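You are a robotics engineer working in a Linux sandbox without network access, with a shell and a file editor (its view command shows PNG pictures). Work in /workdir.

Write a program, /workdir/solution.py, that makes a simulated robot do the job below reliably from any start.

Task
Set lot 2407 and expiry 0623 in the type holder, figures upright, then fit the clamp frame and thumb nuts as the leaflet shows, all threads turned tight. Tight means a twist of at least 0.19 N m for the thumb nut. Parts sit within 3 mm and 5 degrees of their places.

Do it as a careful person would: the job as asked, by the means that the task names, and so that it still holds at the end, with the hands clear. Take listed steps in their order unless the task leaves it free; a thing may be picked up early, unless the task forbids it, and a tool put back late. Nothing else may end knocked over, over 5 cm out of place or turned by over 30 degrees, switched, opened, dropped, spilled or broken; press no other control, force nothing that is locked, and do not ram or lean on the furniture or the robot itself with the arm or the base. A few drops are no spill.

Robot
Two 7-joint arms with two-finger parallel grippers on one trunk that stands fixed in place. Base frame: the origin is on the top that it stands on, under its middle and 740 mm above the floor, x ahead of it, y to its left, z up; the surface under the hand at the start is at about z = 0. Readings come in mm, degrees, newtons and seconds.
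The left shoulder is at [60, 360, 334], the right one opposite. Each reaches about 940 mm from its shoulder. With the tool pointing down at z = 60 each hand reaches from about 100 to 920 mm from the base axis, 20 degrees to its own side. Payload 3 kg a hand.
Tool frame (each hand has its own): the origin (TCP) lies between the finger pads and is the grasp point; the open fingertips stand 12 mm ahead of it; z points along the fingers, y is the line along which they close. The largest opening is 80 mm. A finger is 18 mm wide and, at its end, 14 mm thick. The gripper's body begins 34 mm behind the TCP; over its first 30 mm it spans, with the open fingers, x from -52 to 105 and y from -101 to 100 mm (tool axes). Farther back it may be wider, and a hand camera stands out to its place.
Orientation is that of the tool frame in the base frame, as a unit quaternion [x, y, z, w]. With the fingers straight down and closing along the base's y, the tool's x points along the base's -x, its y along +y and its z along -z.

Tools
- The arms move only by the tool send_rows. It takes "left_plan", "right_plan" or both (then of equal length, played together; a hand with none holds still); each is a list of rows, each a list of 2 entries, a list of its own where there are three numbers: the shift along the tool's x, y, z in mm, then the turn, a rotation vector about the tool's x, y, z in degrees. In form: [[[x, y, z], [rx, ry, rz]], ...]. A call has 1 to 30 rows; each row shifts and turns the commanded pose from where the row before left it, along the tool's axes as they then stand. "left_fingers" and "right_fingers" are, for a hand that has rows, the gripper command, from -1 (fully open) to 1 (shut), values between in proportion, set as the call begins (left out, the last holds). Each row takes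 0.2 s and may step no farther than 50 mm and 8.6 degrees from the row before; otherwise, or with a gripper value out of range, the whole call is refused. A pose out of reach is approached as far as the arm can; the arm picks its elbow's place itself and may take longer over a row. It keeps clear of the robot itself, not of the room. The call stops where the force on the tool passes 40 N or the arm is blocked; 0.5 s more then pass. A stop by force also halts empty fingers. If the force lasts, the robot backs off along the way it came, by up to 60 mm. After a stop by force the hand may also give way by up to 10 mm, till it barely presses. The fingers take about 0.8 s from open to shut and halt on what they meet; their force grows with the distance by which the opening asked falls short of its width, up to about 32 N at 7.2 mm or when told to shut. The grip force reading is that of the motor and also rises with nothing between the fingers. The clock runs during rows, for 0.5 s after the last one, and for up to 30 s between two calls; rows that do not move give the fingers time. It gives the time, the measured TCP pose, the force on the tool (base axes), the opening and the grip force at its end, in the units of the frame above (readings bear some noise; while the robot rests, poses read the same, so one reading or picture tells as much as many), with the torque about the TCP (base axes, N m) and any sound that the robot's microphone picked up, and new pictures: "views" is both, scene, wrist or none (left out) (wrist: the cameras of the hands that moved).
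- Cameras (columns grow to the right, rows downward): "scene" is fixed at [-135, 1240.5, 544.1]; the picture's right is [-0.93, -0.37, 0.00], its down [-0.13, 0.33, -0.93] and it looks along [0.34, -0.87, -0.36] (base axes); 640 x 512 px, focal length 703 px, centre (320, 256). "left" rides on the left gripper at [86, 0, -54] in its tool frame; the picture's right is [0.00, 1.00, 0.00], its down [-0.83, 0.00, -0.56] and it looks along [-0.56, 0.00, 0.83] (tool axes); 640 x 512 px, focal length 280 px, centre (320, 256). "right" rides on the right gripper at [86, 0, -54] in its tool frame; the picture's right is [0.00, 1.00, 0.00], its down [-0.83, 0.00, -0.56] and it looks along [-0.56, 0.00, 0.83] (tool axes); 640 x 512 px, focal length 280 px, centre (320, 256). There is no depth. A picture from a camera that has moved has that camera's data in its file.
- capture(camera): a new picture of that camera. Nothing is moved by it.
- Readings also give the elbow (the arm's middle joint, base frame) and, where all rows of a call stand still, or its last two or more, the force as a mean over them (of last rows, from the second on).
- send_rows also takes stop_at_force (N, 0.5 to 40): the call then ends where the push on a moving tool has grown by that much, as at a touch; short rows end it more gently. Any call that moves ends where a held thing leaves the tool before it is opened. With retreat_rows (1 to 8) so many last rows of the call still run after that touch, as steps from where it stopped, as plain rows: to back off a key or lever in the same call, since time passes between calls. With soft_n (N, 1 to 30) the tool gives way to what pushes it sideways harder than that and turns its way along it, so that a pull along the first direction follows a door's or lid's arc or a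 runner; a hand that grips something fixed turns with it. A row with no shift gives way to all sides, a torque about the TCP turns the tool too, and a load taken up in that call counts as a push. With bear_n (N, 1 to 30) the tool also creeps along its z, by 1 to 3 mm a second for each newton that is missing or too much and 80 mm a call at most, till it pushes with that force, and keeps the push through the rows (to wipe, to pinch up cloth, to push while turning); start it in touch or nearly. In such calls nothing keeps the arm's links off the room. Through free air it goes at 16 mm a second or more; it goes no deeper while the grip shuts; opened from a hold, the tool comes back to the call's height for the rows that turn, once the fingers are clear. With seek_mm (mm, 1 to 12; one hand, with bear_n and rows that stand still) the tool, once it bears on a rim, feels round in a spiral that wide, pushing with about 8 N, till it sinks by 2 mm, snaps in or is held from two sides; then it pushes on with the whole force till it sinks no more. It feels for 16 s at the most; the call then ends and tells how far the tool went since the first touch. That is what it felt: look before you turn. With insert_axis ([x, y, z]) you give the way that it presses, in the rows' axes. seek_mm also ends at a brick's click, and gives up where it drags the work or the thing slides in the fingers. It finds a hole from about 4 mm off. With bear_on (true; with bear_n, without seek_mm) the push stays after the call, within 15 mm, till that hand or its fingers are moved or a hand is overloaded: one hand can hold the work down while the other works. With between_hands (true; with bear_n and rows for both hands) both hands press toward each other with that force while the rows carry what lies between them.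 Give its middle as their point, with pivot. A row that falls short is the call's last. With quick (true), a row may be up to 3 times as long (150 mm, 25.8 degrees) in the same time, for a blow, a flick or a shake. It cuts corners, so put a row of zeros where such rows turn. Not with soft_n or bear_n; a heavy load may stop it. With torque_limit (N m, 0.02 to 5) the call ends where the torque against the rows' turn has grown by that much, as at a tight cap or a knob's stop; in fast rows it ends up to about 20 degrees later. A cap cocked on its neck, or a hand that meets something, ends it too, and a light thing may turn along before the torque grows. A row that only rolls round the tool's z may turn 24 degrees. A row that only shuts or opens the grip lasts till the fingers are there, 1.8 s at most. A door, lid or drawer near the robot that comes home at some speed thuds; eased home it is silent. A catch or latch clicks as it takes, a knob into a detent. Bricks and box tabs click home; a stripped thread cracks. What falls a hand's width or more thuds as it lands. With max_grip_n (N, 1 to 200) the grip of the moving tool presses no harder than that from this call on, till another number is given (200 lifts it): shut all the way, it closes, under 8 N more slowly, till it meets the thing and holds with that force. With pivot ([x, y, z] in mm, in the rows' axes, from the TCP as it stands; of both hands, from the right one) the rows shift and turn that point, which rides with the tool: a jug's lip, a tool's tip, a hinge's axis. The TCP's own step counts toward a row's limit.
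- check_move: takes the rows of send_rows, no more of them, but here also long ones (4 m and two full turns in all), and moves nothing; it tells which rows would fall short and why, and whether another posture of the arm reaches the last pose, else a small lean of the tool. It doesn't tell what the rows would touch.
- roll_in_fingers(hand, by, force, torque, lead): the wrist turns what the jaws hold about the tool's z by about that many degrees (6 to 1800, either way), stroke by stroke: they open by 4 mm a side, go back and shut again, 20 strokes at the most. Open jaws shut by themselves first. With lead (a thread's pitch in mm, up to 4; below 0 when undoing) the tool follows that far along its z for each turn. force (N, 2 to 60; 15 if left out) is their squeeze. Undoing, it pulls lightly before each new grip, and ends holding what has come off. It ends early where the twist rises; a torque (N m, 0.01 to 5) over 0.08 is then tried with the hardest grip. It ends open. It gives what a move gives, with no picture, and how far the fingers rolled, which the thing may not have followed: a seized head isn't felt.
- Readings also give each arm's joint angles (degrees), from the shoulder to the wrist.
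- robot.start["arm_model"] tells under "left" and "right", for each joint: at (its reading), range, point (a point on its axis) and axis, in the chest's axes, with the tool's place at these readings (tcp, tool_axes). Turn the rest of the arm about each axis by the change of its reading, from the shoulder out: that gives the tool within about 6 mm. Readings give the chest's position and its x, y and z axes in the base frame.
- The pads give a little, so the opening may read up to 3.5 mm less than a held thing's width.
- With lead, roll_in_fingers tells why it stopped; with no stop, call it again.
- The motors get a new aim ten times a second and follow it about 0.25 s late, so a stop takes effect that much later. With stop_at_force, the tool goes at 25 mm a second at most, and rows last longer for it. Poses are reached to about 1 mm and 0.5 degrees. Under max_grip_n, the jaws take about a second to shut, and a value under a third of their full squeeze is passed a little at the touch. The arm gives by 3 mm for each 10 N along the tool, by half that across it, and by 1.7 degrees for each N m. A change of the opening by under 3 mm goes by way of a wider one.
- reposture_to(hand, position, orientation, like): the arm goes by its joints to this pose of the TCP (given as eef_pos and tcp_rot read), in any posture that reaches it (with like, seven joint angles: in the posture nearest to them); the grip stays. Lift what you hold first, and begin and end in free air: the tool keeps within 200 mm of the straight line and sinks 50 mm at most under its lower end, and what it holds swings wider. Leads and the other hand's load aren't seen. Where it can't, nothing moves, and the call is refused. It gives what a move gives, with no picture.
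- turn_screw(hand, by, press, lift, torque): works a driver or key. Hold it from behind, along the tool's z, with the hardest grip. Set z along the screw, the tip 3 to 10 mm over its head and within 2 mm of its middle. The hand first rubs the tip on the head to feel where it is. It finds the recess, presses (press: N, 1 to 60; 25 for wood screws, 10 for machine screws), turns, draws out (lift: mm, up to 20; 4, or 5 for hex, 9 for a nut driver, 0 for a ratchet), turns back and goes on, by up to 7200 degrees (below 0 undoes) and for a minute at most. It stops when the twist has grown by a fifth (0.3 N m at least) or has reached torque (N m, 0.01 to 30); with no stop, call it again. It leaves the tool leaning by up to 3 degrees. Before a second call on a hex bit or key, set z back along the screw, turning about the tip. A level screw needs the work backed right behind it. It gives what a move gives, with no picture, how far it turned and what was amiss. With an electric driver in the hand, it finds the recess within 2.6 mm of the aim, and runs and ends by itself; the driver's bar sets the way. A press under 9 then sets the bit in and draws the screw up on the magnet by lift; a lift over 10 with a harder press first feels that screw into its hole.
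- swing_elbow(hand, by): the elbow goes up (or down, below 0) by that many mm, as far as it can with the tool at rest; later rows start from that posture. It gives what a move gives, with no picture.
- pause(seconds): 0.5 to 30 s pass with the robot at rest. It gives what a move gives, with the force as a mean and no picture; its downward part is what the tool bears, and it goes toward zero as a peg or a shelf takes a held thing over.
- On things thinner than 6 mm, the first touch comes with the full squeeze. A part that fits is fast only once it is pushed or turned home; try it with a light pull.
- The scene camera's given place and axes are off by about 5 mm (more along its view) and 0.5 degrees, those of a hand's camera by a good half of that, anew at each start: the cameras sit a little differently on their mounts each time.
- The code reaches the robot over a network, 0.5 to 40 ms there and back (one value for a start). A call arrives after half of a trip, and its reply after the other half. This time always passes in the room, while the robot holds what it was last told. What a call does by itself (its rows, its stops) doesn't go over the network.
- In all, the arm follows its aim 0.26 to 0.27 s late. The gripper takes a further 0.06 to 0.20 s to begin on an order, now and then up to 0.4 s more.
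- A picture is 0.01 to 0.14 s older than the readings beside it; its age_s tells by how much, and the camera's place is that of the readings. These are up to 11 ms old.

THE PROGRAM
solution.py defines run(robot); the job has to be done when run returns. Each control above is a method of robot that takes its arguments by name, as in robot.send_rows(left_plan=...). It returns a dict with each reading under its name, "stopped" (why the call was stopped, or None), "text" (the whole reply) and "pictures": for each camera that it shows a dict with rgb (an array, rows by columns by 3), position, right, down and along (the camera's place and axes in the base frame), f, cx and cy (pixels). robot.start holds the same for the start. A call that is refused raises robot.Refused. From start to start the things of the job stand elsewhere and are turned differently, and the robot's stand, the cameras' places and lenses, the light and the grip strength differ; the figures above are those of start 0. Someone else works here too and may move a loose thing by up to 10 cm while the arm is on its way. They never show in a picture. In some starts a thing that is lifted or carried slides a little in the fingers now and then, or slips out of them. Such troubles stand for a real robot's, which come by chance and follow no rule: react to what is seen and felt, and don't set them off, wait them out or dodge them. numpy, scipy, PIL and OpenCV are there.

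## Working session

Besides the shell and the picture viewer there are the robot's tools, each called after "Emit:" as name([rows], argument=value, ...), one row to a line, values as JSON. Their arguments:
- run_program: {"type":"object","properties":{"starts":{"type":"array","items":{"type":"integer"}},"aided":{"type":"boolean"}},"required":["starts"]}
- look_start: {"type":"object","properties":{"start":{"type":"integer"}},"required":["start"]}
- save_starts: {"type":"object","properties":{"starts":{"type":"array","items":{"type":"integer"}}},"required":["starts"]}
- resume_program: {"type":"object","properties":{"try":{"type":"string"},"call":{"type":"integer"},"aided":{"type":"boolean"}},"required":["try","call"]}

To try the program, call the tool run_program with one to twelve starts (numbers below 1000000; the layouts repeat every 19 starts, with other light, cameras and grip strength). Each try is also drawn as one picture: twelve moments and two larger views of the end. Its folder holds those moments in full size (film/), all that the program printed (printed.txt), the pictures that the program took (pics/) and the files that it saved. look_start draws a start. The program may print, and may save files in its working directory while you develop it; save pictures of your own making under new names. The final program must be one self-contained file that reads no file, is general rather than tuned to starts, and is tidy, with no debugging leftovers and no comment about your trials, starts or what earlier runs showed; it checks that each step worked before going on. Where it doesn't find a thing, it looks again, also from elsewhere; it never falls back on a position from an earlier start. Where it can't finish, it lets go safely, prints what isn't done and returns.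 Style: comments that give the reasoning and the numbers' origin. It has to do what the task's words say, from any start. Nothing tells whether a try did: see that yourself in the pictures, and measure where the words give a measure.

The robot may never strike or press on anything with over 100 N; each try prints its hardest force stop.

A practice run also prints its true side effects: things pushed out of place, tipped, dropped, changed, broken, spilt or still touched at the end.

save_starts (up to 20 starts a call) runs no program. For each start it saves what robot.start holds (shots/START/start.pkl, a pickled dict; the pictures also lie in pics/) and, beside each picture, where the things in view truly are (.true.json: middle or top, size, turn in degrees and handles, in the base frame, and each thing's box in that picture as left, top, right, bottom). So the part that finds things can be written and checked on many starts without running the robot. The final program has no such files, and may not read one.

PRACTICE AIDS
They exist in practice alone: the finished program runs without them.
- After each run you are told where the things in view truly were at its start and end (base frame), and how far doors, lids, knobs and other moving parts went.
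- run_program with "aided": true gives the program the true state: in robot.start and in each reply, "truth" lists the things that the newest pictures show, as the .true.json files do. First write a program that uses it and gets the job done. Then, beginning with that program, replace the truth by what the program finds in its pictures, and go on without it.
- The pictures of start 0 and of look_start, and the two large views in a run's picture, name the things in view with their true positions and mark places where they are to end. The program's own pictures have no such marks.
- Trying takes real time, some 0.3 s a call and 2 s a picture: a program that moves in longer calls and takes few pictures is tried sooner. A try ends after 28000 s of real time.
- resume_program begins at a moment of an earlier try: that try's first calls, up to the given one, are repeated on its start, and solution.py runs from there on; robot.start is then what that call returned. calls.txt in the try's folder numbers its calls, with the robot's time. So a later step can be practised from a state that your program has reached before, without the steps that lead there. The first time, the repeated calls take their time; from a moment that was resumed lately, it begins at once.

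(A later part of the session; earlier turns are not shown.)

Emit:
run_program(starts=[1,2,0,13], aided=true)

```text
start 1: the program ran to its end; ended at 833 s after 350 calls; force stops 0; side effects: none; picture: runs/019_start1/film.png
truly, at the start (base frame, mm): figure two type middle [305.0, -134.0, 14.0], turned -25.0 degrees; figure four type middle [269.0, 295.0, 14.0], turned 26.0 degrees; figure zero type middle [467.0, 305.0, 14.0], turned -146.0 degrees; figure seven type middle [456.0, -66.0, 14.0], turned 83.0 degrees; figure zero type middle [467.0, 186.0, 14.0], turned -168.0 degrees; figure six type middle [322.0, -30.0, 14.0], turned 10.0 degrees; figure two type middle [401.0, -36.0, 14.0], turned 144.0 degrees; figure three type middle [369.0, -168.0, 14.0], turned 25.0 degrees; blue clamp frame middle [423.0, -334.0, 18.0], turned -85.0 degrees; thumb nut middle [235.0, -270.0, 9.0], turned -27.0 degrees; thumb nut middle [193.0, -185.0, 9.0], turned -150.0 degrees; code leaflet middle [606.0, -64.0, 133.0], turned -94.0 degrees; figure one type middle [390.0, 241.0, 22.0], turned -90.0 degrees; type board middle [365.0, 225.0, 7.0], turned -90.0 degrees; figure eight type middle [340.0, 145.0, 22.0], turned -90.0 degrees; figure five type middle [340.0, 241.0, 22.0], turned -90.0 degrees
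truly, at the end (base frame, mm): figure two type middle [260.0, -104.0, 34.0], turned -90.0 degrees; figure four type middle [260.0, 3.0, 34.0], turned -90.0 degrees; figure zero type middle [260.0, -16.0, 34.0], turned -90.0 degrees; figure seven type middle [260.0, -34.0, 34.0], turned -90.0 degrees; figure zero type middle [260.0, -66.0, 34.0], turned -90.0 degrees; figure six type middle [260.0, -85.0, 34.0], turned -90.0 degrees; figure two type middle [260.0, 23.0, 34.0], turned -91.0 degrees; figure three type middle [260.0, -123.0, 34.0], turned -90.0 degrees; blue clamp frame middle [260.0, -51.0, 36.0], turned -90.0 degrees; thumb nut middle [260.0, -168.0, 49.0], turned -30.0 degrees; thumb nut middle [260.0, 68.0, 49.0], turned -154.0 degrees
figure 0 in pocket 3: the type has shifted in the fingers
undone []

start 2: the program ran to its end; ended at 1012 s after 420 calls; force stops 1, the hardest at 40 N; side effects: none; picture: runs/019_start2/film.png
truly, at the start (base frame, mm): figure two type middle [312.0, 81.0, 7.0], turned -7.0 degrees; figure four type middle [98.0, 175.0, 14.0], turned 151.0 degrees; figure zero type middle [461.0, -28.0, 14.0], turned -112.0 degrees; figure seven type middle [366.0, -12.0, 14.0], turned -101.0 degrees; figure zero type middle [188.0, 274.0, 14.0], turned -94.0 degrees; figure six type middle [251.0, 360.0, 14.0], turned 168.0 degrees; figure two type middle [410.0, 76.0, 14.0], turned -51.0 degrees; figure three type middle [170.0, 143.0, 14.0], turned 42.0 degrees; blue clamp frame middle [436.0, -322.0, 18.0], turned -106.0 degrees; thumb nut middle [399.0, -116.0, 9.0], turned 126.0 degrees; thumb nut middle [314.0, -317.0, 9.0], turned 145.0 degrees; figure one type middle [390.0, 241.0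, 22.0], turned -90.0 degrees; code leaflet middle [616.0, -72.0, 133.0], turned -90.0 degrees; figure eight type middle [340.0, 145.0, 22.0], turned -90.0 degrees; type board middle [365.0, 225.0, 7.0], turned -90.0 degrees; figure five type middle [340.0, 241.0, 22.0], turned -90.0 degrees
truly, at the end (base frame, mm): figure two type middle [260.0, -104.0, 34.0], turned -90.0 degrees; figure four type middle [260.0, 3.0, 34.0], turned -90.0 degrees; figure zero type middle [260.0, -15.0, 34.0], turned 90.0 degrees; figure seven type middle [260.0, -34.0, 34.0], turned -90.0 degrees; figure zero type middle [260.0, -66.0, 34.0], turned -90.0 degrees; figure six type middle [260.0, -84.0, 34.0], turned -90.0 degrees; figure two type middle [260.0, 22.0, 34.0], turned -90.0 degrees; figure three type middle [260.0, -122.0, 34.0], turned -90.0 degrees; blue clamp frame middle [260.0, -50.0, 36.0], turned -90.0 degrees; thumb nut middle [260.0, 68.0, 49.0], turned 152.0 degrees; thumb nut middle [260.0, -168.0, 49.0], turned 113.0 degrees
figure 3 in pocket 8: the type is not seen in its place
undone []

start 0: the program ran to its end; ended at 244 s after 103 calls; force stops 0; side effects: none; picture: runs/019_start0/film.png
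truly, at the start (base frame, mm): figure two type middle [386.0, 184.0, 14.0], turned -125.0 degrees; figure four type middle [227.0, 213.0, 22.0], turned -2.0 degrees; figure zero type middle [400.0, 280.0, 14.0], turned -17.0 degrees; figure seven type middle [170.0, 505.0, 14.0], turned 48.0 degrees; figure zero type middle [223.0, 257.0, 22.0], turned 46.0 degrees; figure six type middle [365.0, 111.0, 14.0], turned -60.0 degrees; figure two type middle [329.0, 43.0, 14.0], turned 81.0 degrees; figure three type middle [453.0, 389.0, 14.0], turned 172.0 degrees; blue clamp frame middle [445.0, -112.0, 18.0], turned -100.0 degrees; thumb nut middle [269.0, -35.0, 9.0], turned -95.0 degrees; code leaflet middle [588.0, 257.0, 133.0], turned -90.0 degrees; figure one type middle [390.0, 441.0, 22.0], turned -90.0 degrees; figure eight type middle [340.0, 345.0, 22.0], turned -90.0 degrees; figure five type middle [340.0, 441.0, 22.0], turned -90.0 degrees; type board middle [365.0, 425.0, 7.0], turned -90.0 degrees; frame rest middle [445.0, -112.0, 7.0], turned -100.0 degrees
truly, at the end (base frame, mm): figure two type middle [260.0, 222.0, 34.0], turned -90.0 degrees; figure four type middle [260.0, 203.0, 34.0], turned -90.0 degrees; figure zero type middle [260.0, 185.0, 34.0], turned 90.0 degrees; figure seven type middle [250.0, 372.0, 14.0], turned -1.0 degrees; figure zero type middle [223.0, 257.0, 22.0], turned 46.0 degrees; figure six type middle [365.0, 111.0, 14.0], turned -60.0 degrees; figure two type middle [329.0, 43.0, 14.0], turned 81.0 degrees; figure three type middle [453.0, 389.0, 14.0], turned 172.0 degrees; blue clamp frame middle [445.0, -112.0, 18.0], turned -100.0 degrees; thumb nut middle [269.0, -35.0, 9.0], turned -95.0 degrees
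figure 7 in pocket 4: no clear way for the arm
figure 7 in pocket 4: no clear way for the arm
figure 7 in pocket 4: no clear way for the arm
figure 7 in pocket 4: no clear way for the arm
figure 7 in pocket 4: no clear way for the arm
figure 7 in pocket 4: no clear way for the arm
figure 7 in pocket 4: no clear way for the arm
figure 7 in pocket 4: no clear way for the arm
figure 7 in pocket 4: no clear way for the arm
undone ['figure 7 in pocket 4', 'figure 0 in pocket 5', 'figure 6 in pocket 6', 'figure 2 in pocket 7', 'figure 3 in pocket 8', 'proofreading the code', 'the clamp frame', 'the thumb nut at the LOT end', 'the thumb nut at the EXP end']

start 13: the program ran to its end; ended at 454 s after 147 calls; force stops 0; side effects: none; picture: runs/019_start13/film.png
truly, at the start (base frame, mm): figure two type middle [383.0, 156.0, 14.0], turned -108.0 degrees; figure four type middle [350.0, 15.0, 14.0], turned 97.0 degrees; figure zero type middle [457.0, 281.0, 14.0], turned -34.0 degrees; figure seven type middle [187.0, 323.0, 14.0], turned -140.0 degrees; figure zero type middle [168.0, 191.0, 10.0], turned 41.0 degrees; figure six type middle [217.0, 269.0, 7.0], turned 64.0 degrees; figure two type middle [323.0, -112.0, 14.0], turned 98.0 degrees; figure three type middle [323.0, 119.0, 14.0], turned -52.0 degrees; blue clamp frame middle [327.0, -293.0, 18.0], turned -95.0 degrees; thumb nut middle [301.0, 10.0, 9.0], turned -79.0 degrees; thumb nut middle [69.0, -110.0, 9.0], turned -179.0 degrees; code leaflet middle [545.0, 0.0, 133.0], turned -94.0 degrees; figure one type middle [340.0, 291.0, 22.0], turned -90.0 degrees; type board middle [315.0, 275.0, 7.0], turned -90.0 degrees; figure eight type middle [290.0, 195.0, 22.0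], turned -90.0 degrees; figure five type middle [290.0, 291.0, 22.0], turned -90.0 degrees
truly, at the end (base frame, mm): figure two type middle [210.0, 72.0, 34.0], turned -90.0 degrees; figure four type middle [210.0, 54.0, 34.0], turned -90.0 degrees; figure zero type middle [210.0, 35.0, 34.0], turned 90.0 degrees; figure seven type middle [187.0, 323.0, 14.0], turned -140.0 degrees; figure zero type middle [168.0, 191.0, 10.0], turned 41.0 degrees; figure six type middle [217.0, 269.0, 7.0], turned 64.0 degrees; figure two type middle [323.0, -112.0, 14.0], turned 98.0 degrees; figure three type middle [323.0, 119.0, 14.0], turned -52.0 degrees; blue clamp frame middle [327.0, -293.0, 18.0], turned -95.0 degrees; thumb nut middle [301.0, 10.0, 9.0], turned -79.0 degrees; thumb nut middle [69.0, -110.0, 9.0], turned -179.0 degrees
figure 7 in pocket 4: there is no way to take hold of the type
figure 7 in pocket 4: there is no way to take hold of the type
figure 7 in pocket 4: there is no way to take hold of the type
figure 7 in pocket 4: there is no way to take hold of the type
figure 7 in pocket 4: there is no way to take hold of the type
figure 7 in pocket 4: there is no way to take hold of the type
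figure 7 in pocket 4: there is no way to take hold of the type
figure 7 in pocket 4: there is no way to take hold of the type
figure 7 in pocket 4: there is no way to take hold of the type
figure 7 in pocket 4: there is no way to take hold of the type
undone ['figure 7 in pocket 4', 'figure 0 in pocket 5', 'figure 6 in pocket 6', 'figure 2 in pocket 7', 'figure 3 in pocket 8', 'proofreading the code', 'the clamp frame', 'the thumb nut at the LOT end', 'the thumb nut at the EXP end']
```

```bash
cd /workdir; grep -av -e ' photo ' -e '   offset' runs/019_start1/log.txt | cut -c1-260 | sed -n '1,200p' | grep -av '^#.*torque_limit' | head -150
```

```text
== withdrawing the hands
== finding the type holder
calibrated right [259.78 -49.91   0.  ] 0.06 0.97
calibrated left [259.89 -49.87   0.  ] -0.13 0.91
PARTS [259.83 -49.89   0.  ] -0.0324874379531717 
  type 8 [339.65 145.02  21.  ] [-0. -0.  1.] 
  type 5 [339.66 241.54  21.  ] [ 0. -0.  1.] 
  type 1 [389.65 241.12  21.  ] [0. 0. 1.] 
  frame None [ 423.48 -334.45   18.  ] [-0. -0.  1.] 
  type 2 [ 305.06 -134.36   13.  ] [-0. -0.  1.] 
  type 6 [322.07 -29.6   13.  ] [-0. -0.  1.] 
  type 2 [400.34 -35.56  13.  ] [ 0. -0.  1.] 
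  type 3 [ 368.51 -167.66   13.  ] [-0. -0.  1.] 
  type 7 [455.95 -66.23  13.  ] [-0.  0.  1.] 
  type 0 [466.37 185.94  13.  ] [-0. -0.  1.] 
  type 0 [467.06 305.19  13.  ] [-0. -0.  1.] 
  type 4 [269.17 295.44  13.  ] [-0. -0.  1.] 
  nut None [ 234.75 -270.01   12.  ] [0. 0. 1.] 
  nut None [ 192.63 -185.6    12.  ] [ 0. -0.  1.]
== figure 2 in pocket 1
fit plans 0.8 left [ 305. -134.   13.] 0.7 left [400. -36.  13.]
confirm type 2 0.91 [ 0.27  0.06 -0.  ] -3.0
gripped 15.3 37.7 [0.5  0.52 0.4 ]
in hand [0.89 0.9 ] [ 0.4   0.09 -0.63] 15.3
sits type 2 0.94 [0.12 0.06 0.2 ] [-0.09  0.25 -0.08] 0.3
== figure 4 in pocket 2
fit plans 1.7 right [269. 295.  13.]
confirm type 4 0.92 [0.26 0.16 0.  ] 0.2
gripped 15.3 38.5 [-0.41  1.09 -0.2 ]
in hand [0.94 0.94] [ 0.81  0.01 -1.29] 15.3
sits type 4 0.95 [-0.06 -0.02  0.23] [-0.07  0.12  0.02] 0.3
== figure 0 in pocket 3
fit plans 1.0 right [466. 186.  13.] 1.2 right [467. 305.  13.]
confirm type 0 0.93 [-0.03 -0.33  0.  ] 0.4
gripped 15.4 38.1 [-0.36 -1.29  0.2 ]
#79 t178.9 send_rows {'views': 'wrist'} p [290.2 -15.5  97.5] F [ 0.5 -0.4 -0.4] T [ 0.04  0.02 -0.05] gap 0.0 | stopped in row 2 (right hand): the held thing left the tool; C=M
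in hand [0. 0.] [ 0. -0. -0.] 0.0
TROUBLE the type has shifted in the fingers
confirm type 2 0.93 [ 0.42  0.4  -0.  ] -0.4
confirm type 6 0.89 [0.34 0.13 0.  ] 0.1
confirm type 3 0.91 [0.3  0.47 0.  ] 2.1
confirm type 7 0.85 [1.4  1.71 0.  ] 6.4
== figure 0 in pocket 3
fit plans 1.0 right [467. 305.  13.]
confirm type 0 0.92 [ 0.02 -0.05 -0.  ] 0.8
gripped 15.3 38.2 [-0.25  0.11  0.4 ]
in hand [0.93 0.93] [-1.3   0.05  0.92] 15.3
sits type 0 0.9 [ 0.16 -0.   -1.15] [-0.    0.12 -0.01] 1.2
== figure 7 in pocket 4
fit plans
move plan type 7 [457.35 -64.52  13.  ] [-0. -0.  1.] (np.float64(0.6), 'right', 14.0, array([400., -60.,   0.]), [0, 0], 0)
confirm type 7 0.96 [-1.11 -1.64  0.  ] -5.8
gripped 13.8 38.2 [-0.47  0.82  0.6 ]
in hand [0.95 0.95] [ 0.88  0.08 -1.16] 13.7
#111 t247.5 send_rows {'stop_at_force': 3} p [400.3 -59.7  17.7] F [-0.1 -0.4 -0.5] T [0.   0.01 0.05] gap 13.7 | stopped in row 8 (right hand): the force on the tool changed by as much as was asked; the commanded pose now lies on the row's line, as far along 
confirm type 7 0.97 [-0.33  0.62  0.  ] -0.7
== figure 7 in pocket 4
fit plans 0.8 right [400. -59.  13.]
confirm type 7 0.94 [-0.19 -0.09 -0.  ] 0.4
gripped 15.3 38.7 [ 0.79  0.36 -0.2 ]
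in hand [0.94 0.94] [-1.84 -0.01  4.15] 15.4
#127 t285.4 send_rows {'bear_n': 8, 'seek_mm': 2.5} p [260.1 -36.7  48.7] F [-1.1  0.9  0. ] T [0.   0.04 0.  ] gap 15.4 | the right tool went since the first touch: [0.1, 1.6, -12.0] stopped in row 6 (right hand): it sank and bears again, or is held from two 
sits type 7 0.91 [ 0.16 -0.   -0.34] [-0.    0.12 -0.01] 0.4
== figure 0 in pocket 5
fit plans
move plan type 0 [396.77  21.53   6.9 ] [-1.   -0.03  0.  ] (np.float64(5.1), 'right', 16.0, array([400., -45.,   0.]), [10, 61], 19)
confirm type 0 0.89 [ 0.15 -0.21 -0.  ] 1.0
gripped 15.0 37.8 [-0.19  0.78 -0.42]
in hand [0.99 0.99] [-3.34 -0.    2.54] 15.0
confirm type 0 0.95 [-0.23 -0.23  0.  ] 0.5
== figure 0 in pocket 5
fit plans 1.0 right [400. -45.  13.]
confirm type 0 0.92 [-0.05  0.03 -0.  ] 0.2
gripped 15.4 37.9 [-0.4  -0.17  0.5 ]
in hand [0.91 0.91] [-0.83  0.11  0.33] 15.4
sits type 0 0.98 [ 0.18  0.04 -0.53] [-0.03  0.12  0.03] 0.6
== figure 6 in pocket 6
fit plans 1.3 right [322. -29.  13.]
confirm type 6 0.94 [-0.29 -0.27  0.  ] -1.9
gripped 15.5 37.9 [ 0.23 -0.85 -0.4 ]
in hand [0.9 0.9] [-1.6   0.06  0.89] 15.5
sits type 6 0.91 [-0.11  0.   -0.69] [ 0.   -0.09 -0.01] 0.7
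== figure 2 in pocket 7
fit plans 1.4 left [ 305. -134.   13.]
confirm type 2 0.95 [-0.01 -0.16 -0.  ] -0.6
gripped 15.3 37.6 [0.44 0.28 0.4 ]
in hand [0.91 0.91] [ 0.41  0.   -1.23] 15.3
sits type 2 0.92 [-0.03  0.09  1.15] [-0.14  0.05 -0.01] 1.2
== figure 3 in pocket 8
fit plans 0.8 left [ 369. -167.   13.]
confirm type 3 0.96 [-0.39 -0.4   0.  ] 0.3
gripped 15.4 37.3 [-0.08 -0.11 -0.5 ]
in hand [0.91 0.91] [-0.8   0.09  0.28] 15.4
sits type 3 0.72 [0. 0. 0.] [0. 0. 0.] 0.0
== proofreading the code
sits type 2 0.94 [ 0.43  0.12 -0.11] [-0.01  0.63 -0.07] 0.2
sits type 4 0.98 [-0.13 -0.33  0.45] [-0.19 -0.3   0.08] 0.5
sits type 0 0.97 [ 0.1  -0.18  2.09] [-0.11  0.03 -0.07] 2.1
sits type 7 0.97 [0.28 0.13 0.43] [-0.1   0.27 -0.01] 0.5
sits type 0 0.95 [ 0.32 -0.22  0.35] [0.25 0.34 0.03] 0.4
sits type 6 0.98 [-0.07 -0.35  0.78] [ 0.16 -0.25  0.01] 0.8
sits type 2 0.95 [-0.02 -0.19  0.67] [ 0.23 -0.11 -0.04] 0.7
sits type 3 0.97 [-0.12 -0.34 -0.11] [ 0.37 -0.02  0.02] 0.2
== the clamp frame
fit plans 1.8 left [ 423. -334.   18.]
confirm frame None 0.55 [-0.21  0.64 -0.  ] -0.2
gripped 35.4 38.2 [-0.13  0.42 -0.4 ]
in hand [0.47 0.45] [-0.6   0.11 -0.2 ] 35.4
sits frame None 0.88 [-0.38 -0.5   0.35] [ 0.14 -0.06 -0.17] 0.7
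== the thumb nut at the LOT end
fit plans 1.0 left [ 235. -270.   12.] 0.9 left [ 193. -186.   12.]
confirm nut None 0.9 [-0.23 -0.    0.  ] -0.0
gripped 24.6 38.2 [-0.58  0.01  0.4 ]
in hand [0.7 0.7] [-0.36  0.03 -0.02] 24.6
   turn 120 [259.8  68.6  60.7] [-0.8, 4.1, 10.6] [0.06, 0.07, 0.0] 24.6
   turn 120 [259.5  68.4  58.9] [0.7, 0.7, 0.5] [0.02, 0.0, -0.01] 25.6
   turn 120 [259.8  68.4  57.8] [-0.3, 2.9, -0.6] [-0.03, -0.03, 0.03] 25.3
   turn 120 [259.8  68.3  58.2] [-0.5, 4.3, -0.1] [-0.05, 0.03, 0.02] 24.7
   turn 120 [259.5  69.   58.4] [2.9, 2.8, -0.6] [0.01, 0.0, 0.05] 25.6
   turn 120 [259.7  68.8  59.4] [-0.5, 5.3, 6.8] [-0.07, 0.04, 0.04] 25.4
   turn 120 [259.9  68.3  58.3] [1.6, -0.1, 0.0] [-0.02, 0.01, -0.03] 24.9
   turn 120 [259.8  68.7  58.1] [-0.5, 4.6, 0.4] [0.0, -0.01, -0.03] 25.7
   turn 120 [259.5  68.4  58.4] [2.0, 5.1, 1.7] [-0.01, 0.07, 0.05] 25.3
   turn 120 [259.6  68.6  58.2] [3.9, 2.5, 0.3] [-0.01, -0.06, 0.0] 24.8
   turn 120 [259.9  68.5  58.6] [0.3, 4.6, 0.3] [-0.04, 0.01, 0.02] 25.3
   turn 120 [260.   68.4  58.8] [-0.2, 5.0, 1.8] [0.02, 0.01, -0.02] 25.1
   turn 120 [259.7  68.4  59.1] [3.3, 3.5, 0.8] [-0.01, 0.04, -0.05] 24.7
   turn 120 [260.   68.2  58. ] [2.5, 3.5, -0.6] [-0.03, -0.03, -0.06] 25.5
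   turn 120 [259.6  69.   58.9] [-4.0, 0.5, 1.4] [0.0, -0.04, 0.03] 25.4
   turn 120 [259.8  68.3  55.4] [-3.3, 3.0, 0.6] [0.0, -0.04, 0.03] 24.8
   turn 120 [260.1  67.9  55.1] [-3.9, -1.7, 0.0] [0.04, -0.03, 0.04] 25.5
   turn 120 [260.1  67.8  55.1] [0.6, -1.6, -0.1] [-0.02, -0.06, 0.01] 25.3
   turn 11 [260.1  67.9  55.8] [-1.1, 0.5, 0.2] [0.0, -0.19, -0.12] 24.6
   turn 30 [259.8  67.8  55.7] [-0.6, 0.3, 1.2] [-0.12, -0.13, -0.17] 24.7
   turn 2 [260.2  68.   55.4] [0.4, 0.8, 1.3] [-0.17, -0.11, 0.08] 24.8
   turn 0 [259.9  67.9  54.1] [-0.6, -0.6, 1.1] [0.11, 0.19, 0.03] 24.7
   tight after 2223.55578534431
sits nut None 0.79 [ 0.15 -0.09  0.28] [0.08 0.11 0.  ] 0.3
== the thumb nut at the EXP end
fit plans 1.2 left [ 235. -270.   12.]
confirm nut None 0.75 [-0.23 -0.01  0.  ] -0.0
gripped 24.7 38.0 [-0.43 -0.03  0.2 ]
in hand [0.68 0.68] [-0.3   0.06  0.11] 24.7
   turn 120 [ 259.7 -167.4   60.9] [-0.5, 5.2, 7.0] [0.05, 0.02, 0.03] 24.6
   turn 120 [ 259.6 -167.1   57.1] [1.1, 0.2, 0.2] [-0.01, 0.01, -0.01] 25.7
   turn 120 [ 259.8 -167.2   60.9] [2.2, 7.1, 0.3] [-0.02, 0.02, 0.01] 25.4
   turn 120 [ 259.8 -166.9   60.9] [0.1, 7.0, 1.4] [-0.04, 0.05, -0.04] 24.8
   turn 120 [ 259.7 -167.2   60.9] [0.9, 7.1, 1.7] [0.0, 0.05, 0.06] 25.3
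   turn 120 [ 259.8 -166.9   60.6] [0.8, 5.5, -0.1] [-0.05, 0.04, 0.02] 25.5
   turn 120 [ 259.4 -166.3   61.1] [-1.9, 9.6, 2.7] [0.05, 0.02, -0.02] 24.8
```

View /workdir/runs/019_start1/film.png

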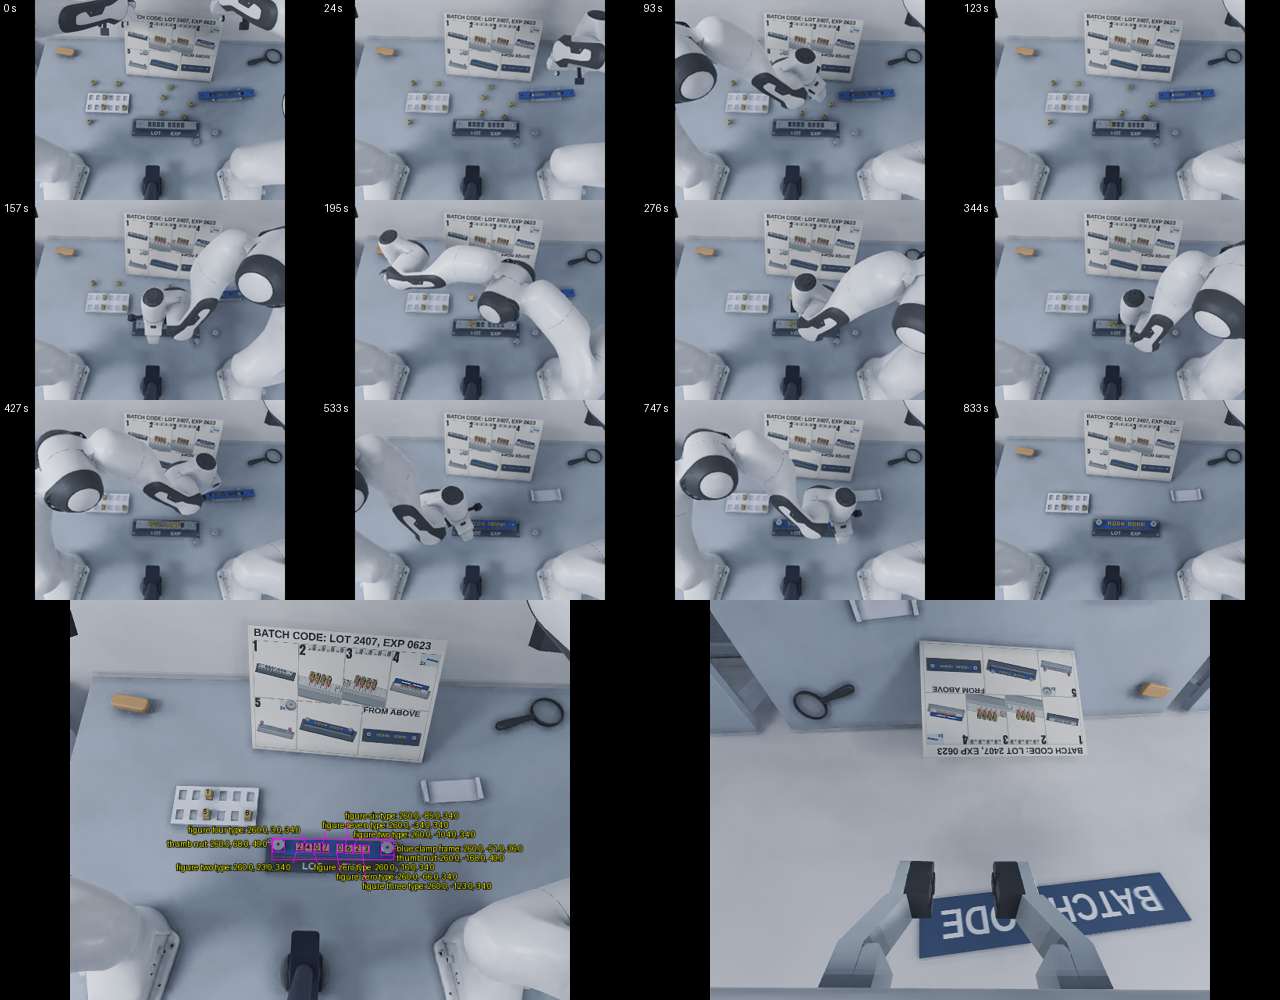

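```bash
cd /workdir && for s in 1 2; do echo "--- $s"; grep -a -A400 'thumb nut at the LOT' runs/019_start$s/log.txt | grep -av -e ' photo ' -e 'turn 120' | cut -c1-330; done; grep -a -B3 -A12 TROUBLE runs/019_start2/log.txt | cut -c1-300
```

```text
--- 1
== the thumb nut at the LOT end
fit plans 1.0 left [ 235. -270.   12.] 0.9 left [ 193. -186.   12.]
confirm nut None 0.9 [-0.23 -0.    0.  ] -0.0
gripped 24.6 38.2 [-0.58  0.01  0.4 ]
in hand [0.7 0.7] [-0.36  0.03 -0.02] 24.6
   offset [-0.3   0.18  9.82]
   offset [-0.38 -0.27  6.52]
   offset [-0.38 -0.27  6.52]
   offset [-0.38 -0.27  6.52]
#281 t646.3 send_rows {'torque_limit': 0.15, 'left_fingers': 1.0} p [260.1  67.9  55.8] F [-1.1  0.5  0.2] T [ 0.   -0.19 -0.12] gap 24.6 | stopped in row 4 (left hand): the torque grew by the amount asked; C=M
   turn 11 [260.1  67.9  55.8] [-1.1, 0.5, 0.2] [0.0, -0.19, -0.12] 24.6
#283 t650.2 send_rows {'torque_limit': 0.4, 'left_fingers': 1.0} p [259.8  67.8  55.7] F [-0.6  0.3  1.2] T [-0.12 -0.13 -0.17] gap 24.7 | stopped in row 7 (left hand): the torque grew by the amount asked; C=M
   turn 30 [259.8  67.8  55.7] [-0.6, 0.3, 1.2] [-0.12, -0.13, -0.17] 24.7
#285 t653.1 send_rows {'torque_limit': 0.4, 'left_fingers': 1.0} p [260.2  68.   55.4] F [0.4 0.8 1.3] T [-0.17 -0.11  0.08] gap 24.8 | stopped in row 3 (left hand): the torque grew by the amount asked; C=M
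   turn 2 [260.2  68.   55.4] [0.4, 0.8, 1.3] [-0.17, -0.11, 0.08] 24.8
#287 t655.8 send_rows {'torque_limit': 0.24, 'left_fingers': 1.0} p [259.9  67.9  54.1] F [-0.6 -0.6  1.1] T [0.11 0.19 0.03] gap 24.7 | stopped in row 3 (left hand): the torque grew by the amount asked; C=M
   turn 0 [259.9  67.9  54.1] [-0.6, -0.6, 1.1] [0.11, 0.19, 0.03] 24.7
   tight after 2223.55578534431
sits nut None 0.79 [ 0.15 -0.09  0.28] [0.08 0.11 0.  ] 0.3
== the thumb nut at the EXP end
fit plans 1.2 left [ 235. -270.   12.]
confirm nut None 0.75 [-0.23 -0.01  0.  ] -0.0
gripped 24.7 38.0 [-0.43 -0.03  0.2 ]
in hand [0.68 0.68] [-0.3   0.06  0.11] 24.7
   offset [-0.73  0.   11.69]
   offset [-0.16 -0.38  6.49]
   offset [-0.16 -0.38  6.49]
   offset [-0.16 -0.38  6.49]
   turn 121 [ 260.1 -168.6   58.4] [0.7, -5.4, -0.1] [0.1, -0.03, 0.01] 24.7
   turn 121 [ 260.1 -168.5   57.5] [0.4, -4.0, 0.6] [-0.05, 0.04, 0.0] 25.6
#339 t813.2 send_rows {'torque_limit': 0.15, 'left_fingers': 1.0} p [ 260.  -168.    59.2] F [ 0.3  0.3 -0.3] T [-0.06 -0.01 -0.14] gap 24.8 | stopped in row 4 (left hand): the torque grew by the amount asked; C=M
   turn 17 [ 260.  -168.    59.2] [0.3, 0.3, -0.3] [-0.06, -0.01, -0.14] 24.8
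#341 t817.4 send_rows {'torque_limit': 0.4, 'left_fingers': 1.0} p [ 259.6 -168.1   55.6] F [ 0.9 -2.   1.3] T [ 0.06 -0.05 -0.2 ] gap 24.8 | stopped in row 8 (left hand): the torque grew by the amount asked; C=M
   turn 36 [ 259.6 -168.1   55.6] [0.9, -2.0, 1.3] [0.06, -0.05, -0.2] 24.8
#343 t821.0 send_rows {'torque_limit': 0.4, 'left_fingers': 1.0} p [ 259.9 -168.    54.2] F [-0.3  1.   1.8] T [-0.05 -0.04 -0.26] gap 24.7 | stopped in row 3 (left hand): the torque grew by the amount asked; C=M
   turn 3 [ 259.9 -168.    54.2] [-0.3, 1.0, 1.8] [-0.05, -0.04, -0.26] 24.7
#345 t824.2 send_rows {'torque_limit': 0.24, 'left_fingers': 1.0} p [ 259.9 -168.1   54.8] F [ 0.4 -0.1  1.7] T [ 0.17  0.12 -0.23] gap 24.8 | stopped in row 4 (left hand): the torque grew by the amount asked; C=M
   turn 3 [ 259.9 -168.1   54.8] [0.4, -0.1, 1.7] [0.17, 0.12, -0.23] 24.8
   tight after 2237.881087483963
sits nut None 0.56 [ 0.17 -0.24  0.59] [ 0.34  0.21 -0.  ] 0.7
UNDONE []
cpu 87.011060759
--- 2
== the thumb nut at the LOT end
fit plans 1.0 left [ 314. -317.   12.] 0.8 left [ 398. -116.   12.]
confirm nut None 0.73 [ 0.44  0.54 -0.  ] -0.0
gripped 25.6 34.1 [-0.4  -0.34  0.3 ]
in hand [0.6 0.6] [0.07 0.07 0.02] 25.6
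   offset [-0.49 -0.12 10.88]
   offset [-0.2   0.36  6.38]
   offset [-0.2   0.36  6.38]
   offset [-0.2   0.36  6.38]
   turn 119 [261.   69.   58.1] [4.0, 4.6, -0.6] [0.03, -0.05, 0.01] 24.6
#347 t823.4 send_rows {'torque_limit': 0.15, 'left_fingers': 1.0} p [260.3  67.6  55.1] F [-0.6 -1.1  0.8] T [ 0.06  0.02 -0.08] gap 25.0 | stops so far: 1, the hardest at 40 N stopped in row 4 (left hand): the torque grew by the amount asked; C=M
   turn 16 [260.3  67.6  55.1] [-0.6, -1.1, 0.8] [0.06, 0.02, -0.08] 25.0
#349 t828.3 send_rows {'torque_limit': 0.4, 'left_fingers': 1.0} p [260.1  67.7  55. ] F [ 0.7 -1.4  0.3] T [-0.12  0.22 -0.12] gap 24.6 | stops so far: 1, the hardest at 40 N stopped in row 9 (left hand): the torque grew by the amount asked; C=M
   turn 46 [260.1  67.7  55. ] [0.7, -1.4, 0.3] [-0.12, 0.22, -0.12] 24.6
#351 t831.7 send_rows {'torque_limit': 0.4, 'left_fingers': 1.0} p [260.2  67.7  54.9] F [-0.4  0.3  0. ] T [ 0.12 -0.07 -0.29] gap 24.9 | stops so far: 1, the hardest at 40 N stopped in row 5 (left hand): the torque grew by the amount asked; C=M
   turn 13 [260.2  67.7  54.9] [-0.4, 0.3, 0.0] [0.12, -0.07, -0.29] 24.9
#353 t835.9 send_rows {'torque_limit': 0.24, 'left_fingers': 1.0} p [260.3  67.6  54.6] F [ 0.4  0.  -0.9] T [ 0.18 -0.04 -0.2 ] gap 24.9 | stops so far: 1, the hardest at 40 N stopped in row 6 (left hand): the torque grew by the amount asked; C=M
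   turn 13 [260.3  67.6  54.6] [0.4, 0.0, -0.9] [0.18, -0.04, -0.2] 24.9
   tight after 2245.3941315118286
sits nut None 0.5 [-0.06 -0.09 -0.04] [ 0.07 -0.05 -0.  ] 0.1
== the thumb nut at the EXP end
fit plans 1.2 left [ 314. -317.   12.]
confirm nut None 0.73 [0.25 0.4  0.  ] 0.0
gripped 25.3 33.5 [-0.04 -0.26  0.6 ]
in hand [0.88 0.88] [0.01 0.07 0.37] 25.3
   offset [ 0.9   0.25 11.63]
   offset [ 0.23 -0.26  6.23]
   offset [ 0.23 -0.26  6.23]
   offset [ 0.23 -0.26  6.23]
#405 t992.2 send_rows {'torque_limit': 0.15, 'left_fingers': 1.0} p [ 259.8 -167.    58.4] F [ 0.8 -1.5 -0.3] T [ 0.08 -0.06 -0.07] gap 25.3 | stops so far: 1, the hardest at 40 N stopped in row 4 (left hand): the torque grew by the amount asked; C=M
   turn 11 [ 259.8 -167.    58.4] [0.8, -1.5, -0.3] [0.08, -0.06, -0.07] 25.3
#407 t996.5 send_rows {'torque_limit': 0.4, 'left_fingers': 1.0} p [ 260.  -167.9   55.2] F [ 1.5 -1.4  0.9] T [-0.03  0.07 -0.19] gap 25.1 | stops so far: 1, the hardest at 40 N stopped in row 9 (left hand): the torque grew by the amount asked; C=M
   turn 41 [ 260.  -167.9   55.2] [1.5, -1.4, 0.9] [-0.03, 0.07, -0.19] 25.1
#409 t1000.1 send_rows {'torque_limit': 0.4, 'left_fingers': 1.0} p [ 260.1 -167.9   54.5] F [-0.2  0.2  0.8] T [-0.03  0.09 -0.28] gap 24.7 | stops so far: 1, the hardest at 40 N stopped in row 4 (left hand): the torque grew by the amount asked; C=M
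   turn 7 [ 260.1 -167.9   54.5] [-0.2, 0.2, 0.8] [-0.03, 0.09, -0.28] 24.7
#411 t1003.2 send_rows {'torque_limit': 0.24, 'left_fingers': 1.0} p [ 260.2 -168.3   55.4] F [ 0.6 -0.8  0. ] T [ 0.08  0.01 -0.21] gap 24.8 | stops so far: 1, the hardest at 40 N stopped in row 4 (left hand): the torque grew by the amount asked; C=M
   turn 8 [ 260.2 -168.3   55.4] [0.6, -0.8, 0.0] [0.08, 0.01, -0.21] 24.8
   tight after 2236.2042395008334
sits nut None 0.65 [0.07 0.01 0.05] [0.13 0.04 0.  ] 0.1
UNDONE []
cpu 131.364516915
   offset [29.96 -0.78 -0.89]
#233 photo 49 right t521.9
sits type 3 0.13 [0. 0. 0.] [0. 0. 0.] 0.0
TROUBLE the type is not seen in its place
#242 photo 50 left t537.8
#244 photo 51 left t542.2
confirm nut None 0.67 [-0.49 -0.19 -0.  ] 0.0
confirm nut None 0.68 [-0.62 -0.34  0.  ] -0.0
confirm type 3 0.41 [0. 0. 0.] 0.0
== figure 3 in pocket 8
move plan type None [ 315.26 -119.32   10.45] [ 0.98 -0.03 -0.21] (np.float64(4.3), 'left', 14.0, array([355., -45.,   0.]), [27, 55], 20)
#247 photo 52 left t554.0
confirm type None 0.85 [ 1.   -0.24  0.  ] 1.7
gripped 13.7 33.7 [-0.71 -0.08 -0.06]
#254 photo 53 left t570.5
in hand [0.85 0.85] [-1.26  0.08  0.79] 13.7
```

```bash
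cd /workdir && for s in 0 13; do echo "--- $s"; grep -av -e ' photo ' -e '   offset' runs/019_start$s/log.txt | cut -c1-260 | head -64; tail -1 runs/019_start$s/log.txt; done
```

```text
--- 0
== withdrawing the hands
== finding the type holder
calibrated right [260.   150.15   0.  ] -0.1 0.97
calibrated left [260.08 150.16   0.  ] 0.1 0.98
PARTS [260.04 150.16   0.  ] 0.003017010396641175 
  type 8 [340.22 345.21  21.  ] [-0. -0.  1.] 
  type 5 [340.22 440.57  21.  ] [-0. -0.  1.] 
  type 1 [390.01 440.68  21.  ] [ 0. -0.  1.] 
  frame None [ 445.43 -112.15   18.  ] [-0.  0.  1.] 
  type 4 [226.82 212.83  21.  ] [-0. -0.  1.] 
  type 2 [386.46 183.94  13.  ] [-0.  0.  1.] 
  type 2 [329.59  42.75  13.  ] [-0. -0.  1.] 
  type 6 [364.92 110.79  13.  ] [0. 0. 1.] 
  type 3 [453.57 389.27  13.  ] [-0.  0.  1.] 
  type 0 [400.44 280.72  13.  ] [-0. -0.  1.] 
  type 0 [222.95 257.16  21.  ] [-0. -0.  1.] 
  type 7 [169.21 505.39  13.  ] [-0. -0.  1.] 
  nut None [ 219.77 -103.63   12.  ] [0. 0. 1.] 
  nut None [269.04 -35.15  12.  ] [-0.  0.  1.]
== figure 2 in pocket 1
fit plans 1.4 right [386. 184.  13.] 1.4 right [330.  43.  13.]
confirm type 2 0.94 [ 0.09  0.5  -0.  ] -2.4
gripped 15.4 31.8 [ 0.19 -0.29  0.1 ]
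in hand [0.92 0.92] [-2.   -0.14  1.2 ] 15.4
sits type 2 0.97 [-0.37  0.06 -0.76] [-0.12 -0.28 -0.03] 0.8
== figure 4 in pocket 2
fit plans 0.8 right [227. 213.  21.]
confirm type 4 0.71 [-1.68 -0.04  0.  ] 3.0
gripped 15.1 32.2 [ 0.67 -0.48 -0.3 ]
in hand [0.89 0.89] [-2.37 -0.21  1.28] 15.1
sits type 4 0.89 [ 0.06  0.   -0.61] [0.01 0.04 0.01] 0.6
== figure 0 in pocket 3
fit plans 0.8 right [400. 281.  13.]
confirm type 0 0.94 [-0.18 -0.28 -0.  ] -2.1
gripped 15.4 31.7 [-0.27 -0.5  -0.1 ]
in hand [0.91 0.91] [-0.33 -0.06 -0.71] 15.4
sits type 0 0.95 [0.11 0.09 0.21] [-0.23  0.32 -0.04] 0.3
== figure 7 in pocket 4
fit plans
move plan type 7 [169.21 505.39  13.  ] [-0. -0.  1.] (np.float64(3.2), 'left', 16.0, array([250., 375.,   0.]), [40, 40], 0)
confirm type 7 0.98 [ 0.57 -0.97  0.  ] 5.2
gripped 15.5 32.0 [-0.49 -0.4  -1.33]
in hand [0.93 0.93] [-1.19 -0.    1.17] 15.5
#98 t211.2 send_rows {'stop_at_force': 3} p [252.8 374.5  29.5] F [ 0.2 -0.3  0.3] T [-0.01  0.   -0.02] gap 15.5 | stopped in row 10 (left hand): the force on the tool changed by as much as was asked; the commanded pose now lies on the row's line, as far alon
confirm type 7 0.96 [-0.73 -2.28 -0.  ] -0.3
== figure 7 in pocket 4
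fit plans 1.7 right [249. 373.  13.]
TROUBLE no clear way for the arm
== figure 7 in pocket 4
fit plans 1.3 right [249. 373.  13.]
TROUBLE no clear way for the arm
== figure 7 in pocket 4
fit plans 1.3 right [249. 373.  13.]
TROUBLE no clear way for the arm
== figure 7 in pocket 4
fit plans 1.3 right [249. 373.  13.]
TROUBLE no clear way for the arm
== figure 7 in pocket 4
fit plans 1.3 right [249. 373.  13.]
TROUBLE no clear way for the arm
== figure 7 in pocket 4
fit plans 1.3 right [249. 373.  13.]
TROUBLE no clear way for the arm
== figure 7 in pocket 4
cpu 70.014110537
--- 13
== withdrawing the hands
== finding the type holder
calibrated right [209.99  -0.08   0.  ] 0.05 0.99
calibrated left [209.92  -0.07  -0.  ] -0.15 0.83
PARTS [209.95  -0.07   0.  ] -0.05316666126711628 
  type 8 [290.12 195.35  21.  ] [-0. -0.  1.] 
  type 5 [290.32 291.51  21.  ] [ 0. -0.  1.] 
  type 1 [340.3  291.28  21.  ] [ 0. -0.  1.] 
  frame None [ 326.83 -293.55   18.  ] [-0. -0.  1.] 
  type 2 [ 323.32 -111.91   13.  ] [0. 0. 1.] 
  type None [169.04 190.71  10.45] [-0.64  0.74 -0.21] 
  type 4 [350.25  14.72  13.  ] [-0. -0.  1.] 
  type 3 [323.45 118.95  13.  ] [0. 0. 1.] 
  type 2 [383.31 155.57  13.  ] [ 0. -0.  1.] 
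  type 0 [458.04 280.61  13.  ] [ 0. -0.  1.] 
  type None [218.12 268.85   6.9 ] [-0.99 -0.15 -0.  ] 
  type 7 [187.57 323.38  13.  ] [-0. -0.  1.] 
  nut None [  68.84 -110.45   12.  ] [0. 0. 1.] 
  nut None [301.5    9.61  12.  ] [-0. -0.  1.]
== figure 2 in pocket 1
fit plans 1.5 left [ 323. -112.   13.] 1.4 right [383. 156.  13.]
confirm type 2 0.95 [ 0.12  0.38 -0.  ] -0.9
gripped 15.4 40.9 [-0.05 -0.47 -0.6 ]
in hand [0.87 0.88] [-0.92  0.01  0.59] 15.4
sits type 2 0.97 [ 0.09 -0.02 -0.86] [ 0.09 -0.    0.05] 0.9
== figure 4 in pocket 2
fit plans 0.7 right [350.  15.  13.]
confirm type 4 0.95 [-0.05  0.1  -0.  ] -0.1
gripped 15.4 39.9 [-0.27 -0.15 -0.3 ]
in hand [0.89 0.89] [-0.65 -0.02  0.46] 15.4
sits type 4 0.94 [-0.03  0.17 -0.81] [-0.19  0.16  0.02] 0.9
== figure 0 in pocket 3
fit plans 1.2 right [458. 281.  13.]
confirm type 0 0.96 [-0.7   0.28 -0.  ] -1.5
gripped 15.3 39.9 [-0.02  0.56 -0.2 ]
in hand [0.89 0.89] [-1.05  0.01  0.14] 15.3
sits type 0 0.91 [-0.06  0.   -0.22] [-0.01 -0.05 -0.  ] 0.2
== figure 7 in pocket 4
fit plans
move plan type 7 [187.57 323.38  13.  ] [-0. -0.  1.] None
TROUBLE there is no way to take hold of the type
confirm type None 0.88 [-0.15 -0.2   0.  ] 0.4
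confirm type None 0.9 [-0.56  0.52  0.  ] 0.8
confirm type 7 0.89 [-0.74 -0.19  0.  ] 3.3
== figure 7 in pocket 4
fit plans
move plan type 7 [186.83 323.18  13.  ] [ 0. -0.  1.] None
TROUBLE there is no way to take hold of the type
confirm type None 0.89 [ 0.09 -0.21 -0.  ] 0.3
confirm type None 0.9 [-0.07 -0.07  0.  ] -0.0
confirm type 7 0.87 [ 0.22 -0.11 -0.  ] 0.8
== figure 7 in pocket 4
fit plans
move plan type 7 [187.05 323.08  13.  ] [-0. -0.  1.] None
TROUBLE there is no way to take hold of the type
confirm type None 0.89 [-0.11  0.54  0.  ] 0.0
confirm type None 0.9 [0.01 0.25 0.  ] 0.1
confirm type 7 0.89 [-0.27  0.25  0.  ] -0.6
== figure 7 in pocket 4
fit plans
move plan type 7 [186.78 323.33  13.  ] [ 0. -0.  1.] None
TROUBLE there is no way to take hold of the type
confirm type None 0.89 [-0.02 -0.6   0.  ] -0.3
confirm type None 0.89 [-0.04 -0.21  0.  ] 0.2
cpu 185.10391002
```

```bash
cd /workdir && grep -a -B22 'sits type 3 0.13' runs/019_start2/log.txt | cut -c1-520; cat runs/019_start2/calls.txt | sed -n '222,240p' | cut -c1-250
```

```text
   offset [-0.3   0.38 14.69]
   offset [-0.4   0.75 -1.11]
   offset [-0.4   0.75 -1.11]
   offset [-0.4   0.75 -1.11]
#212 photo 46 left t477.6
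sits type 2 0.92 [-0.37  0.   -0.81] [-0.   -0.28  0.  ] 0.9
== figure 3 in pocket 8
fit plans 2.4 right [170. 143.  13.]
#217 photo 47 right t489.2
confirm type 3 0.94 [-0.53 -0.29 -0.  ] -0.2
gripped 15.4 33.4 [-0.46  0.02  0.  ]
REFUSED reposture_to [-31.  22.  82. 152. -34.  39. -75.] [ -58.   32.   87.  163.  -67.   35. -179.] reposture_to was refused: it found no way there; nothing moved
REFUSED reposture_to [ -45.   28.   85.  157.  -52.   38. -126.] [ -58.   32.   87.  163.  -67.   35. -179.] reposture_to was refused: it found no way there; nothing moved
REFUSED reposture_to [ -51.   31.   86.  160.  -60.   38. -152.] [ -58.   32.   87.  163.  -67.   35. -179.] reposture_to was refused: it found no way there; nothing moved
#226 photo 48 right t508.4
in hand [0.89 0.89] [-0.95 -0.04 -0.01] 15.4
   offset [29.04 -1.38 51.61]
   offset [29.8  -1.75 28.21]
#230 t517.9 send_rows {'bear_n': 8, 'seek_mm': 2.5} p [ 290.  -123.6   44.6] F [ 0.3 -1.3  0.8] T [0.   0.04 0.  ] gap 15.4 | the right tool went since the first touch: [0.1, 1.0, 0.0] stops so far: 1, the hardest at 40 N stopped in row 6 (right hand): the force on the tool passed its limit at 40 N (the readings are from after the stop); C=M
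   offset [29.96 -0.78 -0.89]
   offset [29.96 -0.78 -0.89]
#233 photo 49 right t521.9
sits type 3 0.13 [0. 0. 0.] [0. 0. 0.] 0.0
222 502.0 s reposture_to
223 503.9 s reposture_to
224 505.3 s reposture_to
225 505.3 s check_move
226 507.5 s send_rows
227 508.4 s send_rows
228 509.4 s send_rows
229 510.2 s send_rows
230 512.7 s send_rows
231 517.9 s send_rows
232 519.2 s send_rows
233 521.0 s send_rows
234 521.9 s send_rows
235 523.7 s reposture_to
236 525.3 s reposture_to
237 527.5 s reposture_to
238 530.5 s reposture_to
239 532.0 s reposture_to
240 533.4 s reposture_to
```

```bash
cd /workdir && cat /tmp/stand.py; tail -12 runs/019_start0/calls.txt | cut -c1-400; python dev/layouts.py
```

```text
import sys; sys.path.insert(0,'/workdir/dev')
from dv import *
import time
rng=np.random.default_rng(int(sys.argv[1]))
for n in range(int(sys.argv[2])):
    i=int(rng.choice([0,1,3,5,7,11,13,15])); job,T=fake_job(i); sc=job.scene
    while True:
        k=rng.choice([1,1,2,3]); part=Part('type',flat_pose(rng.uniform(130,470),sc.holder.p[1]+rng.uniform(-250,350),0,rng.uniform(0,360))@TYPE_RESTS[k])
        if TYPE.gap(part.pose.p[None],part.pose.R[None],sc.room().above(1))[0]>12 and sc.fixed['leaflet'].distance(part.middle).min()>60: break
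    sc.parts.append(part); t0=time.time(); out=f'{i} rest{k} {part.middle[:2].round()} {heading(part.pose.R[:,2]):.0f}:'
    for go in range(4):
        plan=job.plan_moving(part,sc.holder.p)
        if not plan: out+=' NONE'; break
        out+=f' [{plan[0]:.1f} {plan[1][0]} w{plan[2].width:.0f} {[round(angle_between((p@plan[2].tool).R[:,2],-Z)) for p in (part.pose,plan[5]@plan[6].let_go)]} tilt{angle_between(plan[6].let_go.R[:,2],Z):.0f} at {plan[5].p[:2].round()}]'
        part.pose=plan[5]@plan[6].pose
        if part.upright: break
    print(out,f'{time.time()-t0:.0f}s',flush=True)
92 201.6 s send_rows
93 203.5 s send_rows
94 205.1 s reposture_to
95 206.1 s send_rows
96 207.3 s send_rows
97 208.7 s send_rows
98 211.2 s send_rows
99 212.6 s send_rows
100 214.3 s send_rows
101 215.2 s send_rows
102 217.8 s reposture_to
103 243.5 s reposture_to
```

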